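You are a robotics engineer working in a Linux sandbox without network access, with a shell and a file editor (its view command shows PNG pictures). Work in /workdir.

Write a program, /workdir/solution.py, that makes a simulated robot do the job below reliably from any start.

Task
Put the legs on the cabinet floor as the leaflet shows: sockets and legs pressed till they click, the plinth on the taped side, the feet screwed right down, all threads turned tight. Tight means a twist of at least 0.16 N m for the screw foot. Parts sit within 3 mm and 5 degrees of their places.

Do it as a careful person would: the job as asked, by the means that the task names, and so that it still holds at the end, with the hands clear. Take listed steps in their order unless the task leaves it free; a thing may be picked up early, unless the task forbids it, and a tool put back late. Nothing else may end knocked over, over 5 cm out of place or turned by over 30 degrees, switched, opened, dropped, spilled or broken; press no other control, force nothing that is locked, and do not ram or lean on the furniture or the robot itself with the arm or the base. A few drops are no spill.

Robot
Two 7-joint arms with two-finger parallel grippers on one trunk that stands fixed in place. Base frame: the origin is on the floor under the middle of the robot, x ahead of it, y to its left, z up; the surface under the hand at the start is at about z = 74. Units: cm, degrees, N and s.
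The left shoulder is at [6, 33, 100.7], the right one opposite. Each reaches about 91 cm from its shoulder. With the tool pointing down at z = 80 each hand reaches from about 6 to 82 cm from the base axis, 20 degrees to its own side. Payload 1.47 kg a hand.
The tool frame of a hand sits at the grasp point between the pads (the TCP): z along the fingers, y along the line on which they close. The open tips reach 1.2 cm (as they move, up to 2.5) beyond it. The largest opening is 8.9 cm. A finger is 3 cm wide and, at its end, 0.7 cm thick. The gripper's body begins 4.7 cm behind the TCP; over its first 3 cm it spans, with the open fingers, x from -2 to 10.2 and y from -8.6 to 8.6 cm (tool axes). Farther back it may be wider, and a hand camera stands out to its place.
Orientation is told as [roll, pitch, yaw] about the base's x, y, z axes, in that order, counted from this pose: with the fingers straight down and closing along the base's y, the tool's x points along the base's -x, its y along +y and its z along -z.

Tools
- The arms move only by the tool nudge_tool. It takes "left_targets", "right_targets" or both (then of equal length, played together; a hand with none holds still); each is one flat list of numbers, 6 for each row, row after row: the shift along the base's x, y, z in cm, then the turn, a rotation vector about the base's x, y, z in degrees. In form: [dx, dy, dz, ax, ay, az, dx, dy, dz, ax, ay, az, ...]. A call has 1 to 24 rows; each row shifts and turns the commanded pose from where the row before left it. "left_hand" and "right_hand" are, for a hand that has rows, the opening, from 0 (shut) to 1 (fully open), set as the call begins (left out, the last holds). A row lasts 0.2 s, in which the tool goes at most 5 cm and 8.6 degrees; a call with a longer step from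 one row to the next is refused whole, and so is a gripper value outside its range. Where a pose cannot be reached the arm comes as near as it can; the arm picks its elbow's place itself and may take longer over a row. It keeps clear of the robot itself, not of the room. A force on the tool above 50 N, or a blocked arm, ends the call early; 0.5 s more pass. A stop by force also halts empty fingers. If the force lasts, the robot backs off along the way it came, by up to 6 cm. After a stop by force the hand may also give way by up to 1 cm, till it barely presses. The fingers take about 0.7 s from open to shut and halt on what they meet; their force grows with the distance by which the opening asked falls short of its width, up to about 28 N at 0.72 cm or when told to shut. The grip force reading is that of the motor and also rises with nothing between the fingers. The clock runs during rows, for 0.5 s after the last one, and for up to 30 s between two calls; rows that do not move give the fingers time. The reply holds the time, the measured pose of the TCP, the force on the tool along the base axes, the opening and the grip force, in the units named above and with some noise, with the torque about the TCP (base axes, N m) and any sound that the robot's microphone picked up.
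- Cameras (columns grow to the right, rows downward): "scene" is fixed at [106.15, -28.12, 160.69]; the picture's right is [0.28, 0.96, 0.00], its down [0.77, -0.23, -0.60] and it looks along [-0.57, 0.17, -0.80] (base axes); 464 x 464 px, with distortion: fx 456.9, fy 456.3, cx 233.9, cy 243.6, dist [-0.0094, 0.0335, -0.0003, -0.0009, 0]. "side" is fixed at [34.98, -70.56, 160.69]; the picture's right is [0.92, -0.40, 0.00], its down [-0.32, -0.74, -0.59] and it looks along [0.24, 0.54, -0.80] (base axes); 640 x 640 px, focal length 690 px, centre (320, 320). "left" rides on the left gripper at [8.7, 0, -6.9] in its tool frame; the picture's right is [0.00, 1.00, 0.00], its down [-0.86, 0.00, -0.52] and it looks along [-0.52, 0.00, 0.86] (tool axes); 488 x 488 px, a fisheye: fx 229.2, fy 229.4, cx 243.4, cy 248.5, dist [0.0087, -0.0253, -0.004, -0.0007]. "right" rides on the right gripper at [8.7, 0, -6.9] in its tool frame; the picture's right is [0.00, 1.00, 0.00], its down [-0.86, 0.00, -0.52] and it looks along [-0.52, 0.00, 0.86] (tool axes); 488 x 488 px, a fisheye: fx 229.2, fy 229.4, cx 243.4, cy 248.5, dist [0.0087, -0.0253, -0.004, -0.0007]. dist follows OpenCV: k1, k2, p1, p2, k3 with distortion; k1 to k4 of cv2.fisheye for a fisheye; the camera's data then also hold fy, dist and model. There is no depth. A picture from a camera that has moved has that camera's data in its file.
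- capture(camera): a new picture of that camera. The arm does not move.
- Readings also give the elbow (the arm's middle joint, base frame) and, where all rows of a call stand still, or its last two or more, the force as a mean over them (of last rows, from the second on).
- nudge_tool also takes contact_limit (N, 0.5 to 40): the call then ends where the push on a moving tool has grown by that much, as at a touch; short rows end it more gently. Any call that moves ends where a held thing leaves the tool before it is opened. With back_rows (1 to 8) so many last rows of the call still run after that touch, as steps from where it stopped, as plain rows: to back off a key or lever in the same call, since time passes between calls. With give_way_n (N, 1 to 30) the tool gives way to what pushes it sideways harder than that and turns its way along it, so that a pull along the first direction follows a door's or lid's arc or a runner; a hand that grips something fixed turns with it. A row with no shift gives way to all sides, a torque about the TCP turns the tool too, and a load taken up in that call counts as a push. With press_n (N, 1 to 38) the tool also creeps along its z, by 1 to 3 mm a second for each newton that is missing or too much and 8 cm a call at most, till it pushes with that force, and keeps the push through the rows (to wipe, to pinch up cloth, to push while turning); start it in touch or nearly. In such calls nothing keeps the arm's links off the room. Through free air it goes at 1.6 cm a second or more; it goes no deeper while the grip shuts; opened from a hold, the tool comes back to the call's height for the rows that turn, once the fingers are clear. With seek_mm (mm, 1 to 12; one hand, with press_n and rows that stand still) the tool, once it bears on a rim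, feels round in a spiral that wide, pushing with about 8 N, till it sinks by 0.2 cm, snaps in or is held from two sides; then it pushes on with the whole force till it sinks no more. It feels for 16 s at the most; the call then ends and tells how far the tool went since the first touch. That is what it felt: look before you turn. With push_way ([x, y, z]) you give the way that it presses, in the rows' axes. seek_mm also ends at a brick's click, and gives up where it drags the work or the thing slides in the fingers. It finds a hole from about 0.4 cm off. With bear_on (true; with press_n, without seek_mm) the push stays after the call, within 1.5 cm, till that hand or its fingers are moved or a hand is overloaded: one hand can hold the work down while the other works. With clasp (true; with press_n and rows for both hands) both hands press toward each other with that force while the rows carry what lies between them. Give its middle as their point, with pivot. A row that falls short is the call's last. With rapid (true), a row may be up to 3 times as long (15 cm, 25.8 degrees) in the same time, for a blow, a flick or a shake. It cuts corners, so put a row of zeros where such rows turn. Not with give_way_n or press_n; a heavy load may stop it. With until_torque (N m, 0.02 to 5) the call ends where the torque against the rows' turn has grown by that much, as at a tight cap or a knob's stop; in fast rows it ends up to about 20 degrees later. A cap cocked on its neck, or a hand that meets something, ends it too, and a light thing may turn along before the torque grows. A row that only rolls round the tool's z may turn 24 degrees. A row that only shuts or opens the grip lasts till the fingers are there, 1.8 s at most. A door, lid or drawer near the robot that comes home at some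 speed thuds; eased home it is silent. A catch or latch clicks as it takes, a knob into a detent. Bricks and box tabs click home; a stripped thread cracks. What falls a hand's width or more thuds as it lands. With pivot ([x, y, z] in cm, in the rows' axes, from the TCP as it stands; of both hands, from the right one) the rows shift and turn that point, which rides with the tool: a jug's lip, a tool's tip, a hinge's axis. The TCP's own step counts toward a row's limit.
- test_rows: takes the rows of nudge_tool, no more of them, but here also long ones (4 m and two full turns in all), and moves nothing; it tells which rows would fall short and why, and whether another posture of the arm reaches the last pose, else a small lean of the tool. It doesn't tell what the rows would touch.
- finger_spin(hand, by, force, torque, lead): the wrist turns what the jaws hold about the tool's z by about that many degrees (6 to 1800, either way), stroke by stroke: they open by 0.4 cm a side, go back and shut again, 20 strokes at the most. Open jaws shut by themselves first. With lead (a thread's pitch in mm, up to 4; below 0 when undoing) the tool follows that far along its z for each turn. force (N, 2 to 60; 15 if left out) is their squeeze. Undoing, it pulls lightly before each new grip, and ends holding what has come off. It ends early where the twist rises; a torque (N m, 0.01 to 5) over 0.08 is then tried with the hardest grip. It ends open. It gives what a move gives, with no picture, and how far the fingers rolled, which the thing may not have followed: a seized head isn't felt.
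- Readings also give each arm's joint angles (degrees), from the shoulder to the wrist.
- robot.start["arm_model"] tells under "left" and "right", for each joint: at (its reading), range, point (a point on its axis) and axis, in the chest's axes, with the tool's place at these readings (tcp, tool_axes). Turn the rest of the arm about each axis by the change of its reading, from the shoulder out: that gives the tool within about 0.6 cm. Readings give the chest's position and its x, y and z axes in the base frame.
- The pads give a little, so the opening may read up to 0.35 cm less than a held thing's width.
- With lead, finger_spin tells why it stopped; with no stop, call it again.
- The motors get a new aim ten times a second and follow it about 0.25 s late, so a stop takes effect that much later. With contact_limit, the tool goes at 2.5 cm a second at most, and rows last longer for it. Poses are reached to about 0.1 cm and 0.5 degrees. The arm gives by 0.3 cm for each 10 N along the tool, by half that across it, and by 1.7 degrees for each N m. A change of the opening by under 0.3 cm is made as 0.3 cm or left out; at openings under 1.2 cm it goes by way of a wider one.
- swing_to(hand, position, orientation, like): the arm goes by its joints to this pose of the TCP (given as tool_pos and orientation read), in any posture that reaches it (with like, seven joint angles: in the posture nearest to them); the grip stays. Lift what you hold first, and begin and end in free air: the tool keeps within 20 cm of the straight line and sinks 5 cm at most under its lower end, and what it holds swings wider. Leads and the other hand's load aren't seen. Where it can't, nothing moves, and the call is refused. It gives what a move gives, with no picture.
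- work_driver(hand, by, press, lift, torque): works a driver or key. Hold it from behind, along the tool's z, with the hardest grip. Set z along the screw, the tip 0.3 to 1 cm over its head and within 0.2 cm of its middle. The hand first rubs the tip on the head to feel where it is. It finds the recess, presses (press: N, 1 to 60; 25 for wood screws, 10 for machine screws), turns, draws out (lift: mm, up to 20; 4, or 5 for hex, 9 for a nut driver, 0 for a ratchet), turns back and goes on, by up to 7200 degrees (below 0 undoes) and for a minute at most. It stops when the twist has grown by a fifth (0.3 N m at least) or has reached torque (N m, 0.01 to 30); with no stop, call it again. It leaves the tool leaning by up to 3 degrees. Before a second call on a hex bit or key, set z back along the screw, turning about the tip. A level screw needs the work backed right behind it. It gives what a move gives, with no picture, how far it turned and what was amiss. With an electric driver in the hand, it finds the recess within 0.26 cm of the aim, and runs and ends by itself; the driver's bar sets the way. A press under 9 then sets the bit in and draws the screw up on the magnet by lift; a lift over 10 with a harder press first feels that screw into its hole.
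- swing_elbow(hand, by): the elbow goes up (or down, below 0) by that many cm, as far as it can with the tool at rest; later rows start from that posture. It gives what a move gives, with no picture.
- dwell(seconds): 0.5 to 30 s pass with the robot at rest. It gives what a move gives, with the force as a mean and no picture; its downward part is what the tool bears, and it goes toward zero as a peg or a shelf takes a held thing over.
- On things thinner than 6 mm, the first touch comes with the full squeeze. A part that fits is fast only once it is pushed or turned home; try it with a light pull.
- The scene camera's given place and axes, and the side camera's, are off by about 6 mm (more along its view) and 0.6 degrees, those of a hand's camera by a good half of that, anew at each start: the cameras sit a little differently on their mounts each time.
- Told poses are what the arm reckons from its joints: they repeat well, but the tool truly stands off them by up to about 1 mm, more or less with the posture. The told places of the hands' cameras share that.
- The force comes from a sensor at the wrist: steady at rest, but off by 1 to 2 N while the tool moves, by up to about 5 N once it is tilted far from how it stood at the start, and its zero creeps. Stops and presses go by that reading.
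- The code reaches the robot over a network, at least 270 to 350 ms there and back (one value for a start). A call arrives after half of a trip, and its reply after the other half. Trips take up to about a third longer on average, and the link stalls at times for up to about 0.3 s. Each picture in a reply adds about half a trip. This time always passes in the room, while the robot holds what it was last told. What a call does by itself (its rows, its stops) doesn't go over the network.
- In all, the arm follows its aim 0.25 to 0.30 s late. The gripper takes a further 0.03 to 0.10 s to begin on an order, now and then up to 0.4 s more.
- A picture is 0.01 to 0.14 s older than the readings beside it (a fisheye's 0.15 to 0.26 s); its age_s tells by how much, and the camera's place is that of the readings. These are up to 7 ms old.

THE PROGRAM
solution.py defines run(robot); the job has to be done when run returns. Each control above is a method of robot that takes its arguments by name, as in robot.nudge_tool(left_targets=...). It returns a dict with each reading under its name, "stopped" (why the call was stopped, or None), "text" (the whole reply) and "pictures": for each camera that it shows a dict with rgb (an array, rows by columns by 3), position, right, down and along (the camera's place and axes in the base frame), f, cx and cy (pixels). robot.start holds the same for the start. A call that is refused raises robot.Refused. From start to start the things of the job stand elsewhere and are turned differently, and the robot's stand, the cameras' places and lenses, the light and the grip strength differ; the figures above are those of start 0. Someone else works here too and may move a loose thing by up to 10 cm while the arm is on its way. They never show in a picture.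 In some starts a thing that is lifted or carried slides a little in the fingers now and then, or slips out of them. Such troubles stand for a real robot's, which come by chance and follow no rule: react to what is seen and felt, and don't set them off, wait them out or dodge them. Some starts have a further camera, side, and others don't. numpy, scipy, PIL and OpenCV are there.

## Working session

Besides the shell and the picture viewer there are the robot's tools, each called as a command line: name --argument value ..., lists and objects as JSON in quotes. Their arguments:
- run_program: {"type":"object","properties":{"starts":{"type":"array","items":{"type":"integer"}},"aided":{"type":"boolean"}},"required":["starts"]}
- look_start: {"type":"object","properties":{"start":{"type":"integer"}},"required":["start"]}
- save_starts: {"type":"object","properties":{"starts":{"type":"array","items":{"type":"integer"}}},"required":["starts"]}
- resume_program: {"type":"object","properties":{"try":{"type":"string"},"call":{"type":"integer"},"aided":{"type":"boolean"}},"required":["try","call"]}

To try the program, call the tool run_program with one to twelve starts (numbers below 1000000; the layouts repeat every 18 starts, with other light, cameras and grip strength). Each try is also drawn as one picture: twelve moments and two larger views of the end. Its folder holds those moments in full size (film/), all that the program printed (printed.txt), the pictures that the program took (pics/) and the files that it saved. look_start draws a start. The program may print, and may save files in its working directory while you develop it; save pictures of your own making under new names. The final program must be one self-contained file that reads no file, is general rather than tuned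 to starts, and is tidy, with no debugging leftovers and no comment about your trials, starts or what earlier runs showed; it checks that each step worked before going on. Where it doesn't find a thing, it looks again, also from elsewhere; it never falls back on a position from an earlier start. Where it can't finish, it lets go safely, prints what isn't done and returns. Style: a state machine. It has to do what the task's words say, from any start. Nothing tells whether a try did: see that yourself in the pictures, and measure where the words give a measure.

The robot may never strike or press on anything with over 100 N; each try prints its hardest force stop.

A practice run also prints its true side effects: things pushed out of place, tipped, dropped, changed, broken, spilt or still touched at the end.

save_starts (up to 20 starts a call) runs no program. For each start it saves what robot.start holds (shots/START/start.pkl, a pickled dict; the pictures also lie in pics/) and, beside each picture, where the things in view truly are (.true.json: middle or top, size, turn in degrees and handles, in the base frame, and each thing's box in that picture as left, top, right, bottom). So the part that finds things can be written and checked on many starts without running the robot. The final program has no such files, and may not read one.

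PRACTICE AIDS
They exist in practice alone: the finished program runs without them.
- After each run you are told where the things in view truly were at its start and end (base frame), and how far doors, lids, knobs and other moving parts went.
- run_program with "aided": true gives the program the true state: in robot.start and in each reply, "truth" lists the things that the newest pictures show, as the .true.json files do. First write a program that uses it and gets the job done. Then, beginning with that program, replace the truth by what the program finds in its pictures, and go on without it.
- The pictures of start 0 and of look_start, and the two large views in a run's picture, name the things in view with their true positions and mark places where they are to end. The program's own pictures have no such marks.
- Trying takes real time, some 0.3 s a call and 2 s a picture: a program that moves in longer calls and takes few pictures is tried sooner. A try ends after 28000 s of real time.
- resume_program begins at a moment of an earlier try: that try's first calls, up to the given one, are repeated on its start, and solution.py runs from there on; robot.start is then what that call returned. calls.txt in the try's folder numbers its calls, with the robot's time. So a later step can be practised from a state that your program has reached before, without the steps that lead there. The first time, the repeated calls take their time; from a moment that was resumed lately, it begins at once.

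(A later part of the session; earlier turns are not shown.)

```bash
cd /workdir; cat dev/src/50_arms.py dev/src/60_planning.py
```

```text
# --------------------------------------------------------------------------
# The arms
# --------------------------------------------------------------------------

UPPER_ARM, FOREARM, FOREARM_BEND = 29.8, 35.1, 12.7 * DEG
WRIST_BACK, WRIST_SIDE, FULL_STRETCH = 24.7, 7.6, UPPER_ARM + FOREARM
MOST_ROWS = 24
OUT_OF_REACH = "out of reach"


class Trouble(Exception):
    """A step did not go as planned."""


def tool_pose(place, yaw, tilt=(0, 0, 0)):
    """The tool turned from straight down, first about the vertical and then by the tilt."""
    return pose_of(place, turn(np.asarray(tilt, float)) @ turn(Z * yaw) @ DOWNWARD)


def yaw_and_tilt(tool):
    tilt = tilt_of(-tool[:3, 2])
    return yaw_of(turn(-tilt) @ tool[:3, :3] @ DOWNWARD), tilt


class Arm:
    """One arm.  It keeps the commanded pose, from which the robot counts its rows."""

    def __init__(self, link, side):
        self.link, self.side = link, side
        self.outward = 1 if side == "left" else -1
        chest = pose_of(link.reply["chest position"], np.array(link.reply["chest axes"]).T)
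        self.shoulder = carry(chest, link.robot.start["arm_model"][side]["point"][0])
        self.aim = self.pose
        self.camera = Camera()
        self.force_zero = self.torque_zero = np.zeros(3)

    def reading(self, name):
        return np.array(self.link.reply[f"{self.side}_{name}"], float)

    @property
    def pose(self):
        axes = Rotation.from_euler("xyz", self.reading("orientation"), degrees=True).as_matrix()
        return pose_of(self.reading("tool_pos"), axes @ DOWNWARD)

    @property
    def width(self):
        return float(self.reading("width"))

    def wrist_place(self, tools):
        """Where the wrist is from the shoulder for these tool poses: along the tool and across it."""
        way = tools[..., :3, 3] - WRIST_BACK * tools[..., :3, 2] - self.shoulder
        along = (way * tools[..., :3, 2]).sum(axis=-1)
        return along, np.sqrt(np.maximum((way ** 2).sum(axis=-1) - along ** 2, 0)) - WRIST_SIDE

    def stretch(self, tools):
        return np.hypot(*self.wrist_place(tools))

    def wrist_bend(self, tools):
        """The angle between the forearm and the tool with the elbow up; near zero the wrist moves wildly."""
        along, across = self.wrist_place(tools)
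        stretch = np.hypot(along, across)
        corner = np.arccos(np.clip((stretch ** 2 + FOREARM ** 2 - UPPER_ARM ** 2) / (2 * FOREARM * stretch), -1, 1))
        return np.arctan2(across, along) - corner - FOREARM_BEND

    def bearing(self, tools):
        way = tools[..., :3, 3] - WRIST_BACK * tools[..., :3, 2] - self.shoulder
        return np.arctan2(way[..., 1], way[..., 0])

    def roll(self, tools):
        """About the last joint's angle: zero with the camera on the side away from the shoulder."""
        camera, up = tools[..., :3, 0], -tools[..., :3, 2]
        level = camera - camera[..., 2:] / np.maximum(1 + up[..., 2:], 1e-6) * (up + Z)
        return wrap(np.arctan2(level[..., 1], level[..., 0]) - self.bearing(tools))

    def strain(self, tools):
        """How awkward these tool poses are for the arm; infinite for those that it cannot take."""
        stretch = np.maximum(self.stretch(tools), self.stretch(tools + np.outer(np.eye(4)[2], np.eye(4)[3]) * 4))
        lean = np.arccos(np.clip(-tools[..., 2, 2], -1, 1)) / DEG
        bearing, roll = self.bearing(tools), np.abs(self.roll(tools)) / DEG
        aside = np.abs(tools[..., 1, 2] * np.cos(bearing) - tools[..., 0, 2] * np.sin(bearing))
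        excesses = (lean / 25, 1.5 * aside, (roll / 140) ** 4, (stretch - 60) / 3, (28 - stretch) / 4,
                    (25 - self.wrist_bend(tools) / DEG) / 12)
        is_able = (20 < stretch) & (stretch < FULL_STRETCH - 0.8) & (lean < 56) & (roll < 165 - 50 * aside)
        return np.where(is_able, sum(np.maximum(excess, 0) ** 2 for excess in excesses), np.inf)

    def within_reach(self, tool, margin=0.5):
        """The pose, drawn toward the shoulder as far as need be."""
        while self.stretch(tool) > FULL_STRETCH - margin:
            tool = shifted(tool, turn(Z * self.bearing(tool)) @ X * -0.2)
        return tool

    def rolled_pose(self, place, roll, lean=0.0):
        """The tool at a place with this roll, its body leaning toward the shoulder."""
        bearing = self.bearing(tool_pose(place, 0))
        return tool_pose(place, bearing + math.pi + roll, turn(Z * bearing) @ Y * -lean)

    def swing(self, control, **arguments):
        try:
            self.link.call(control, hand=self.side, **arguments)
        except self.link.robot.Refused:
            return
        self.mend_aim()

    def mend_aim(self):
        """Takes the measured pose for the commanded one, if the arm at rest is not where it was sent."""
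        if math.dist(self.aim[:3, 3], self.pose[:3, 3]) > 0.2 or np.linalg.norm(turn_between(self.aim, self.pose)) > DEG:
            self.aim = self.pose

    def regain_posture(self, goal):
        """Swings the tool to a goal nearby, in a posture whose joints are far from their limits."""
        angles = Rotation.from_matrix(goal[:3, :3] @ DOWNWARD).as_euler("xyz", degrees=True)
        last = self.outward * self.roll(goal) / DEG + 20
        self.swing("swing_to", position=goal[:3, 3].tolist(), orientation=angles.tolist(),
                   like=[-75.0, 25.0, 50.0, 115.0, -20.0, 80.0, float(last)])

    def raise_elbow(self):
        """Brings the elbow back up if it has strayed to a side, where the arm might meet the room."""
        ahead = turn(Z * self.bearing(self.aim)) @ X
        if abs(np.cross(ahead, self.reading("elbow") - self.shoulder)[2]) > 8:
            self.swing("swing_elbow", by=15)

    def sweep(self, start, end, is_present=False):
        """Poses from start to end on a straight line, rolling the way that the wrist allows."""
        (yaw, tilt), (end_yaw, end_tilt) = yaw_and_tilt(start), yaw_and_tilt(end)
        roll = self.roll(start)
        if is_present:
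            joint = self.outward * self.reading("joint angles")[6] * DEG
            roll = joint + wrap(roll - joint) if abs(roll) > 2 else roll
        spin = self.bearing(end) + self.roll(end) - self.bearing(start) - roll
        shift = end[:3, 3] - start[:3, 3]
        angle = abs(spin) + np.linalg.norm(end_tilt - tilt)
        count = max(1, math.ceil(max(np.linalg.norm(shift) / 3.5, angle / (8 * DEG))))
        return [tool_pose(start[:3, 3] + shift * part, yaw + spin * part, tilt + (end_tilt - tilt) * part)
                for part in np.arange(1, count + 1) / count]

    def rows(self, poses):
        """Rounded steps from the aim through the poses, each of which makes up for the rounding before it."""
        rows, pose = [], self.aim
        for goal in poses:
            shift, spin = (goal[:3, 3] - pose[:3, 3]).round(2), (turn_between(pose, goal) / DEG).round(1)
            pose = pose_of(pose[:3, 3] + shift, turn(spin * DEG) @ pose[:3, :3])
            rows += shift.tolist() + spin.tolist()
        return rows

    def can_follow(self, poses):
        picks = np.unique(np.linspace(0, len(poses) - 1, MOST_ROWS).round().astype(int))
        try:
            reply = self.link.call("test_rows", **{self.side + "_targets": self.rows([poses[i] for i in picks])})
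        except self.link.robot.Refused:
            return False
        return "fall short" not in reply["text"]

    def nudge(self, poses, width=None, **options):
        """Sets the opening and goes through the poses.  Tells why it stopped, or None."""
        if width is not None:
            options[self.side + "_hand"] = min(1.0, width / WIDEST)
        for first in range(0, len(poses), MOST_ROWS):
            batch = poses[first:first + MOST_ROWS]
            reply = self.link.call("nudge_tool", **{self.side + "_targets": self.rows(batch)}, **options)
            options.pop(self.side + "_hand", None)
            stop = reply["stopped"] or (OUT_OF_REACH if OUT_OF_REACH in reply["text"] else None)
            self.aim = self.pose if stop else batch[-1]
            if stop:
                return stop
        return None

    def follow(self, poses, width=None, **options):
        """Goes through the poses in free air."""
        stop = self.nudge(poses, width, **options)
        if stop:
            raise Trouble(f"the {self.side} arm stopped: {stop}")

    def line(self, shift, step):
        count = max(1, math.ceil(np.linalg.norm(shift) / step))
        return [shifted(self.aim, shift * (row + 1) / count) for row in range(count)]

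    def picture(self, screens):
        """A view taken at rest; the own gripper and the screens hide part of it."""
        self.link.call("dwell", seconds=0.5)
        self.mend_aim()
        return self.view_of(self.link.call("capture", camera=self.side), screens)

    def view_of(self, reply, screens):
        own = [shape.at(self.pose) for shape in finger_shapes(self.width) + PALM]
        return View(reply["pictures"][self.side], self.camera, own + screens)

    @property
    def shapes(self):
        return [shape.at(self.pose) for shape in finger_shapes(self.width) + PALM + WRIST]

    def set_width(self, width):
        self.nudge([self.aim] * 3, width)

    def touch_down(self, depth, force, step=0.4):
        """Lowers the tool by the depth at most.  Tells whether it touched something."""
        step = max(step, depth / MOST_ROWS + 1e-6)
        return self.nudge(self.line(-Z * depth, step), contact_limit=force) is not None

    def seek(self):
        """Feels round for the hole under the held part.  Tells whether the part sank into it."""
        stop = self.nudge([self.aim] * 3, press_n=12, seek_mm=4, push_way=[0, 0, -1])
        self.aim = self.pose
        return "sank" in str(stop)

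    def tare(self):
        self.force_zero, self.torque_zero = self.reading("force"), self.reading("torque")

    @property
    def force(self):
        return self.reading("force") - self.force_zero

    @property
    def twist(self):
        """The clockwise torque that the tool exerts about the vertical."""
        return (self.reading("torque") - self.torque_zero)[2]

    def bear_down(self, force, floor):
        """Pushes straight down, giving way to the sides, until a click, this force or this height.  Then eases off."""
        clicks = self.link.clicks
        for _ in range(14):
            if self.link.clicks > clicks or self.force[2] > force or self.pose[2, 3] < floor:
                break
            aside, down = np.clip(0.035 * self.force[:2], -0.3, 0.3), min(0.6, (force + 4 - self.force[2]) / 30)
            if self.nudge([shifted(self.aim, (*aside, -down))] * 3):
                break
        self.nudge(paced([self.aim, self.pose]) + [self.pose] * 2)


class Link:
    """The robot's controls, with its latest readings and the clicks that it has heard."""

    def __init__(self, robot):
        self.robot = robot
        self.reply = robot.start
        self.clicks = 0

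    def call(self, control, **arguments):
        reply = getattr(self.robot, control)(**arguments)
        if "left_tool_pos" in reply:
            self.reply = reply
        self.clicks += "snap" in str(reply.get("heard"))
        return reply
# --------------------------------------------------------------------------
# Grasps and ways
# --------------------------------------------------------------------------

HOVER = 5.0
STROKE_STEP = 10 * DEG


@dataclass(eq=False)
class Grasp:
    """The tool's pose in a part's frame, the width that is held and the opening before and after."""
    tool: np.ndarray
    width: float
    opening: float
    cost: float = 0.0

    @cached_property
    def fingers(self):
        return np.concatenate([finger_points(self.opening), finger_points(self.width)])


def side_grasp(width, play, lean, lowest, corner=None, yaw=0, cost=0.0):
    """A grasp across a part's axis, leaning about the closing line.

    The pads' lowest corner is at the height lowest and that far from the axis.
    With a lean above zero the camera is on the high side.
    """
    lean *= DEG
    axes, side = turn(Y * lean) @ DOWNWARD, math.copysign(1, lean)
    if corner is None:
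        corner = max(0.7, 1.5 * math.cos(lean) - 1.3 * abs(math.sin(lean)))
    tips = np.array((side * corner, 0, lowest)) + 1.5 * side * axes[:, 0]
    tool = flat_pose(0, 0, 0, yaw * DEG) @ pose_of(tips - tip_length(width) * axes[:, 2], axes)
    return Grasp(tool, width, width + play, cost + (lean / (35 * DEG)) ** 2)


def pad_grasp(width, opening, axes, point, depth, offset, cost):
    """A grasp with this point of the part between the pads, that deep behind their tips and that far off their middle."""
    return Grasp(pose_of(point + axes @ (offset, 0, depth - tip_length(width)), axes), width, opening, cost)


def end_grasp(depth, offset, side):
    """A grasp on a leg's two end faces."""
    axes = np.array([side * Y, side * Z, X]).T
    return pad_grasp(LEG_HEIGHT, WIDEST, axes, Z * LEG_HEIGHT / 2, depth, offset, 3 - depth + abs(offset))


def lying_grasp(height, lean, side):
    """A grasp across a lying leg, that far from its lower end, leaning along it."""
    lean *= DEG
    depth = (1.15 - 1.5 * abs(math.sin(lean))) / math.cos(lean)
    return pad_grasp(2.84, 4.7, turn(Y * side * (math.pi / 2 + lean)) @ DOWNWARD, Z * height, depth, 0,
                     2 + 2 * lean ** 2 + 0.4 * abs(height - LEG_HEIGHT / 2))


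LEANS = (0, 10, 15, 20, 25, 30, 35, 40, -10, -20, -30, -40)
GRASPS = {
    SOCKET: [side_grasp(3.92, 1.9, lean, 0.65, yaw=yaw) for lean in LEANS for yaw in (0, 90)],
    LEG: [side_grasp(2.84, 2.2, lean, 4.6) for lean in LEANS]
    + [side_grasp(2.84, 2.2, lean, 4.2, 3 * math.cos(lean * DEG) - 1.15, cost=0.5) for lean in (-36, -42, -50, 45, 60)]
    + [lying_grasp(*choice) for choice in itertools.product((1.8, 3.9, 6.0), (0, 15, -15, 28, -28, 40), (1, -1))]
    + [end_grasp(0.9, 0, side) for side in (1, -1)]
    + [end_grasp(0.45, offset, side) for offset in (0, 0.5, -0.5, 0.9, -0.9) for side in (1, -1)],
    FOOT: [side_grasp(4.76, 1.6, lean, lowest, cost=0.3 * lowest) for lean in LEANS + (50, -50) for lowest in (1.2, 1.95)]
    + [pad_grasp(4.76, 6.4, turn(Y * lean * DEG) @ DOWNWARD, Z * 2.55, 0.9, 0, 3) for lean in (65, -65, 80, -80)],
    PLINTH: [side_grasp(1.52, 2.6, lean, 3.7, yaw=yaw) for lean in (0, 10, -10, 20, -20) for yaw in (0, 180)],
}
SYMMETRIES = {kind: np.array([flat_pose(0, 0, 0, index * 2 * math.pi / count) for index in range(count)])
              for kind, count in ((SOCKET, 2), (LEG, 36), (FOOT, 36), (PLINTH, 1))}


def obstacles_of(things):
    """The things' shapes, grown by how far the gripper is to keep off them, and the table."""
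    margins = {PANEL: 0.0, BOARD: np.array((0.3, 0.3, 0)), LEAFLET: 1.0}
    return [TABLE] + [shape.grown(margins.get(thing.kind, 0.25)) for thing in things for shape in thing.shapes]


def crowding(tools, grasp, obstacles):
    """A cost for each tool pose that brings the gripper near the obstacles; infinite if it would touch."""
    fingers = clearance(obstacles, carry_all(tools, grasp.fingers), 0.6)
    body = clearance(obstacles, carry_all(tools, body_points(grasp.opening)), 2.0)
    return np.where((fingers > 0.12) & (body > 0.6), 1.5 * (0.6 - fingers) + (2.0 - body), np.inf)


class Spot:
    """A place of a part, with the ways in which the arms could hold it there."""

    def __init__(self, part, obstacles, failures, site=None, grasps=None, turns=None):
        self.part, self.obstacles, self.failures, self.site = part, obstacles, failures, site
        self.grasps = grasps or GRASPS[part.kind]
        turns = SYMMETRIES[part.kind] if turns is None else turns
        self.tools = part.pose @ turns[None] @ np.array([grasp.tool for grasp in self.grasps])[:, None]
        self.strains, self.holds = {}, {}

    def strain(self, arm):
        """The arm's strain for each grasp and turn, raised near the poses that have failed."""
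        if arm not in self.strains:
            strain = arm.strain(self.tools)
            for failed in (tool for who, tool in self.failures if who is arm):
                likeness = (self.tools[..., :3, :3] * failed[:3, :3]).sum(axis=(-1, -2))
                is_near = np.linalg.norm(self.tools[..., :3, 3] - failed[:3, 3], axis=-1) < 3
                strain = strain + 6 * is_near * ramp(likeness, 2.85, 3.0)
            self.strains[arm] = strain
        return self.strains[arm]

    def hold(self, arm, index):
        """The cost and the tool pose of the best turn of this grasp."""
        if (arm, index) not in self.holds:
            costs, tools = self.strain(arm)[index].copy(), self.tools[index]
            able, grasp = np.isfinite(costs), self.grasps[index]
            if able.any():
                above = tools[able] + np.outer(np.eye(4)[2], np.eye(4)[3]) * HOVER
                costs[able] += np.maximum(crowding(tools[able], grasp, self.obstacles),
                                          crowding(above, grasp, self.obstacles))
            self.holds[arm, index] = costs.min(), tools[np.argmin(costs)]
        return self.holds[arm, index]


@dataclass(eq=False)
class Move:
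    """One arm takes a part at one spot and leaves it at another."""
    cost: float
    arm: Arm = None
    grasp: Grasp = None
    start: Spot = None
    end: Spot = None
    pick: np.ndarray = None
    place: np.ndarray = None

    @property
    def part(self):
        return self.start.part


def cheapest_move(arms, start, end, limit=np.inf):
    grasps, best = start.grasps, Move(limit)
    bounds = [(start.strain(arm)[index].min() + end.strain(arm)[index].min() + grasp.cost, arm, index)
              for arm in arms for index, grasp in enumerate(grasps)]
    for bound, arm, index in sorted(bounds, key=lambda entry: entry[0]):
        if bound >= best.cost:
            break
        cost, pick = start.hold(arm, index)
        if cost < best.cost:
            more, place = end.hold(arm, index)
            if cost + more + grasps[index].cost < best.cost:
                best = Move(cost + more + grasps[index].cost, arm, grasps[index], start, end, pick, place)
    return best if best.arm else Move(np.inf)


def cheapest_chain(arms, start, end, stops, extra=6.0):
    """The cost of getting a part from start to end, by way of a stop if that is better, and the first move."""
    first = cheapest_move(arms, start, end)
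    total = first.cost
    for stop in stops if total > extra + 3 else ():
        second = cheapest_move(arms, stop, end, total - extra)
        if second.arm:
            move = cheapest_move(arms, start, stop, total - extra - second.cost)
            if move.arm:
                total, first = move.cost + second.cost + extra, move
    return total, first


@dataclass(eq=False)
class Turning:
    """One arm turns a foot clockwise, in strokes that begin with the tool at this pose in the foot's frame."""
    arm: Arm
    grasp: Grasp
    foot: Thing
    start: np.ndarray
    stroke: float
    angle: float = 0.0
    total: float = 0.0
    is_snug: bool = False

    def arc(self, end, step, sink=0.0):
        """Tool poses from the present angle round the foot to another, sinking on the way."""
        parts = np.linspace(0, 1, max(1, math.ceil(abs(end - self.angle) / step)) + 1)[1:]
        return [self.foot.pose @ flat_pose(0, 0, -sink * part ** 0.5, -self.angle - (end - self.angle) * part) @ self.start
                for part in parts]


def best_turning(arms, foot, obstacles, failures):
    """The way to turn a foot with the longest easy stroke."""
    spot, found = Spot(foot, obstacles, failures), []
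    for arm, (index, grasp) in itertools.product(arms, enumerate(GRASPS[FOOT])):
        tools, strain = spot.tools[index], spot.strain(arm)[index]
        if carry(grasp.tool, grasp.fingers)[:, 2].min() > 1.5 or grasp.cost > 2.9 or np.isfinite(strain).sum() < 6:
            continue
        order = np.argsort(-arm.roll(tools))
        tools, costs = tools[order], (strain + crowding(tools, grasp, obstacles))[order]
        for first, last in itertools.combinations(range(len(tools)), 2):
            found.append((12 * math.log(last - first) - costs[first:last + 1].max() - grasp.cost,
                          (arm, grasp, foot, inverse(foot.pose) @ tools[first], (last - first) * STROKE_STEP)))
    best = best_of(found, -np.inf)
    if not best:
        raise Trouble("neither hand can turn a foot")
    return Turning(*best)


def best_touch(arms, part, obstacles, failures):
    """The arm, the opening and the tool pose with which the fingertips bear on the middle of a part's top."""
    width, top = {SOCKET: 2.6, LEG: 1.3}.get(part.kind, 0), max(shape.high[2] for shape in part.kind.shapes)
    grasps = [side_grasp(width, 0, lean, top, 0 if lean else 1.5) for lean in LEANS]
    spot = Spot(part, obstacles, failures, grasps=grasps, turns=SYMMETRIES[LEG])
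    found = [(-spot.hold(arm, index)[0] - grasp.cost, (arm, width, spot.hold(arm, index)[1]))
             for arm in arms for index, grasp in enumerate(grasps)]
    best = best_of(found, -np.inf)
    if not best:
        raise Trouble(f"neither hand can press the {part.kind.name}")
    return best


def route(arm, start, goal, obstacles, width, load=None, is_present=True):
    """Tool poses from start to goal: up, across as low as is free, and down.

    The load is the points of what the hand holds, in the tool's frame.
    """
    points = np.concatenate([finger_points(width), body_points(width)] + ([] if load is None else [load]))
    lowest = max(start[2, 3], goal[2, 3])
    for height in np.arange(lowest, max(lowest, 112) + 0.1, 1.5):
        for bulge in (0, 5, 10):
            up, over = (shifted(pose, Z * (height - pose[2, 3])) for pose in (start, goal))
            across = [up] + arm.sweep(up, over, is_present)
            bends = np.sin(np.linspace(0, math.pi, len(across))) * min(bulge, len(across) / 2)
            across = [arm.within_reach(shifted(pose, -X * bend)) for pose, bend in zip(across, bends)]
            ends = [min(1.2, clearance(obstacles, carry(pose, points)) - 0.05) for pose in (start, goal)]
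            needs = np.full(len(across), 1.2)
            needs[[0, -1]] = ends
            if (clearance(obstacles, carry_all(np.array(across), points), 1.3) >= needs).all():
                return paced([start] + across + [goal])
    raise Trouble(f"no free way for the {arm.side} arm")


def paced(poses):
    """The poses after the first, with more between them where a step is too long for a row."""
    rows = []
    for start, end in zip(poses, poses[1:]):
        shift, spin = end[:3, 3] - start[:3, 3], turn_between(start, end)
        count = math.ceil(max(np.linalg.norm(shift) / 3.6, np.linalg.norm(spin) / (8.3 * DEG)) - 1e-4)
        rows += [pose_of(start[:3, 3] + shift * part, turn(spin * part) @ start[:3, :3])
                 for part in np.arange(1, count + 1) / max(count, 1)]
    return rows or poses[-1:]
```

```bash
cd /workdir; cat dev/src/70_bench.py
```

```text
# --------------------------------------------------------------------------
# What is known about the bench
# --------------------------------------------------------------------------

ORDER = (SOCKET, LEG, PLINTH, FOOT)
GONE, THERE = 0.3, 0.62
PANEL_SPOTS = ((0, 0.5), (-4, 0.5), (4, 0.5), (0, 5), (0, -4))


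class Bench:
    """The things on the table: the panel with what is fitted to it, the loose parts and the rest.

    A fitted part is known by its kind and site.  It is home once it has clicked, is tight or is right down.
    """

    def __init__(self):
        self.panel = self.leaflet = None
        self.boards = [None, None]
        self.loose = []
        self.fitted = {}
        self.home = set()
        self.doubted = []

    @property
    def assembly(self):
        return [self.panel] + list(self.fitted.values())

    @property
    def things(self):
        return [thing for thing in self.assembly + [self.leaflet] + self.boards + self.loose if thing]

    def apart_from(self, *things):
        return [thing for thing in self.things if thing not in things]

    def open_sites(self, kind):
        return [site for site in range(len(SEATS[kind])) if (kind, site) not in self.fitted]

    def seat(self, kind, site):
        return self.panel.pose @ SEATS[kind][site]

    def rest_on(self, kind, site):
        """Where a part is left on its site; a foot stands on its thread until it is turned."""
        return shifted(self.seat(kind, site), Z * THREAD_LENGTH * (kind is FOOT))

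    def move_panel(self, pose):
        motion = pose @ inverse(self.panel.pose)
        for thing in self.assembly:
            thing.pose = motion @ thing.pose

    def fit_panel(self, views, reach):
        return fit(self.assembly, views, shapes_of(self.apart_from(*self.assembly)), ON_SURFACE, reach)

    def track_panel(self, views):
        """Fits the assembly to the views, searching for it if it has moved far.  Tells whether it was found."""
        before = self.panel.pose
        if self.fit_panel(views, 1.0) > 0.62:
            return True
        found = [(self.fit_panel(views, 0.5) + 0.05, self.panel.pose)]
        for pose in itertools.chain(*panel_places(views, 0.4)[:2]):
            if np.linalg.norm(turn_between(before, pose)) < 60 * DEG:
                self.move_panel(pose)
                found.append((self.fit_panel(views, 1.5), self.panel.pose))
        best = best_of(found, 0.55)
        self.move_panel(before if best is None else best)
        return best is not None

    def sighting(self, part, views):
        """How well the views show a part at about its pose, and how much higher than that."""
        trial = Thing(part.kind, part.pose)
        others = shapes_of(self.apart_from(part))
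        score = fit([trial], nearest_views(views, part.middle, 8), others, (0.2, 0.2, 0.5, 0, 0, 0), 0.6)
        return score, trial.pose[2, 3] - part.pose[2, 3]

    def uppermost(self):
        """The fitted parts that have nothing fitted into them, with their keys."""
        return [((kind, site), part) for (kind, site), part in self.fitted.items()
                if ({SOCKET: LEG, LEG: FOOT}.get(kind), site) not in self.fitted]

    def check_sites(self, views):
        """Forgets the fitted parts that are gone, and notes those that have dropped onto their sites."""
        for key, part in self.uppermost():
            if self.sighting(part, views)[0] < GONE:
                del self.fitted[key]
                self.home.discard(key)
        kind = self.due_kind()
        for site in self.open_sites(kind) if kind else ():
            part = Thing(kind, self.rest_on(kind, site))
            score, rise = self.sighting(part, views)
            if score > THERE and rise < 0.7:
                self.fitted[kind, site] = Thing(kind, shifted(part.pose, Z * min(rise, 0) * (kind is FOOT)))

    def take_stock(self, views):
        """Finds the loose parts and their boards anew."""
        before, self.loose = self.loose, []
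        self.check_sites(views)
        known = self.assembly + [self.leaflet] * bool(self.leaflet)
        if self.open_sites(PLINTH):
            self.loose += filter(None, [find_plinth(views, shapes_of(known))])
        kinds = [kind for kind in (SOCKET, LEG, FOOT) if self.open_sites(kind)]
        self.loose += [part for part in find_parts(views, self.panel, known + self.loose, kinds)
                       if sum(math.dist(part.middle, place) < 1 for place in self.doubted) < 2]
        self.boards = [find_board(slots, self.loose, board) for slots, board in zip(BOARD_SLOTS, self.boards)]
        for part in self.loose:
            if part.kind is SOCKET and is_in_slot(part):
                part.pose = flat_pose(*part.pose[:3, 3], yaw_of(self.boards[0].pose) + 90 * DEG)
            elif part.kind is SOCKET and part.pose[2, 2] > 0.99:
                settle_pegs(part, nearest_views(views, part.middle, 10), before)

    def confirm(self, part, views):
        """Fits a loose part to close views.  Tells whether it is where it was thought to be."""
        before, middle = part.pose, part.middle
        slack = (1.5, 1.5, 0, 0, 0, 0.2 * (part.kind is PLINTH or abs(before[2, 2]) < 0.99))
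        if fit([part], views, shapes_of(self.apart_from(part)) + [TABLE], slack, 0.7) > 0.55 and gap(before, part.pose) < 0.8:
            return True
        self.doubted.append(middle)
        return False

    def note_fitted(self, part, site, is_home):
        self.loose.remove(part)
        part.pose = self.rest_on(part.kind, site)
        self.fitted[part.kind, site] = part
        if is_home:
            self.home.add((part.kind, site))

    def loosen(self, key, rise):
        """Notes that a fitted part stands too high on its site, so that it is to be taken and fitted anew."""
        part = self.fitted.pop(key)
        part.pose = shifted(part.pose, Z * rise)
        self.loose.append(part)

    def due_kind(self):
        return next((kind for kind in ORDER if self.open_sites(kind)), None)

    def undone(self):
        counts = [(sum((kind, site) not in self.home for site in range(len(SEATS[kind]))), kind) for kind in ORDER]
        return [f"{count} x {kind.name}" for count, kind in counts if count]

    def missing(self):
        return [kind for kind in ORDER if sum(part.kind is kind for part in self.loose) < len(self.open_sites(kind))]

    def free_spot(self, part):
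        """A point on the panel with nothing but this part near it, or None."""
        others = shapes_of(self.apart_from(part, self.panel))
        spots = [carry(self.panel.pose, (*spot, 0)) for spot in PANEL_SPOTS]
        return next((spot for spot in spots if clearance(others, spot[None], 7) > 6), None)

    def stops(self, kind, obstacles, failures):
        """Free spots on the panel where a part can be set down to be taken anew."""
        stops = []
        for rest, place in itertools.product(STOP_RESTS[kind], PANEL_SPOTS):
            for yaw in np.arange(0, 360, 20 if len(rest.yaws) > 1 else 360) * DEG:
                part = Thing(kind, self.panel.pose @ flat_pose(*place, 0, yaw) @ rest.pose)
                if clearance(obstacles, skin(part.shapes[:2], 1.5) + Z * 0.7) > 0.6:
                    stops.append(Spot(part, obstacles, failures))
        return stops

    def next_move(self, arms, kind, failures):
        """The move to make now, so that all parts of this kind get to their sites with the least strain."""
        parts, sites = [part for part in self.loose if part.kind is kind], self.open_sites(kind)
        costs, moves = np.zeros((len(parts), len(sites))), {}
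        for row, part in enumerate(parts):
            obstacles = obstacles_of(self.apart_from(part))
            start, stops = Spot(part, obstacles, failures), self.stops(kind, obstacles, failures)
            for column, site in enumerate(sites):
                end = Spot(Thing(kind, self.rest_on(kind, site)), obstacles, failures, site)
                costs[row, column], moves[row, column] = cheapest_chain(
                    arms, start, end, () if is_in_slot(part) and len(parts) > 1 else stops)
        pairs = [pair for pair in zip(*linear_sum_assignment(np.minimum(costs, 100))) if moves[pair].arm]
        return max((moves[pair] for pair in pairs), default=None,
                   key=lambda move: (not is_in_slot(move.part), move.cost))
```

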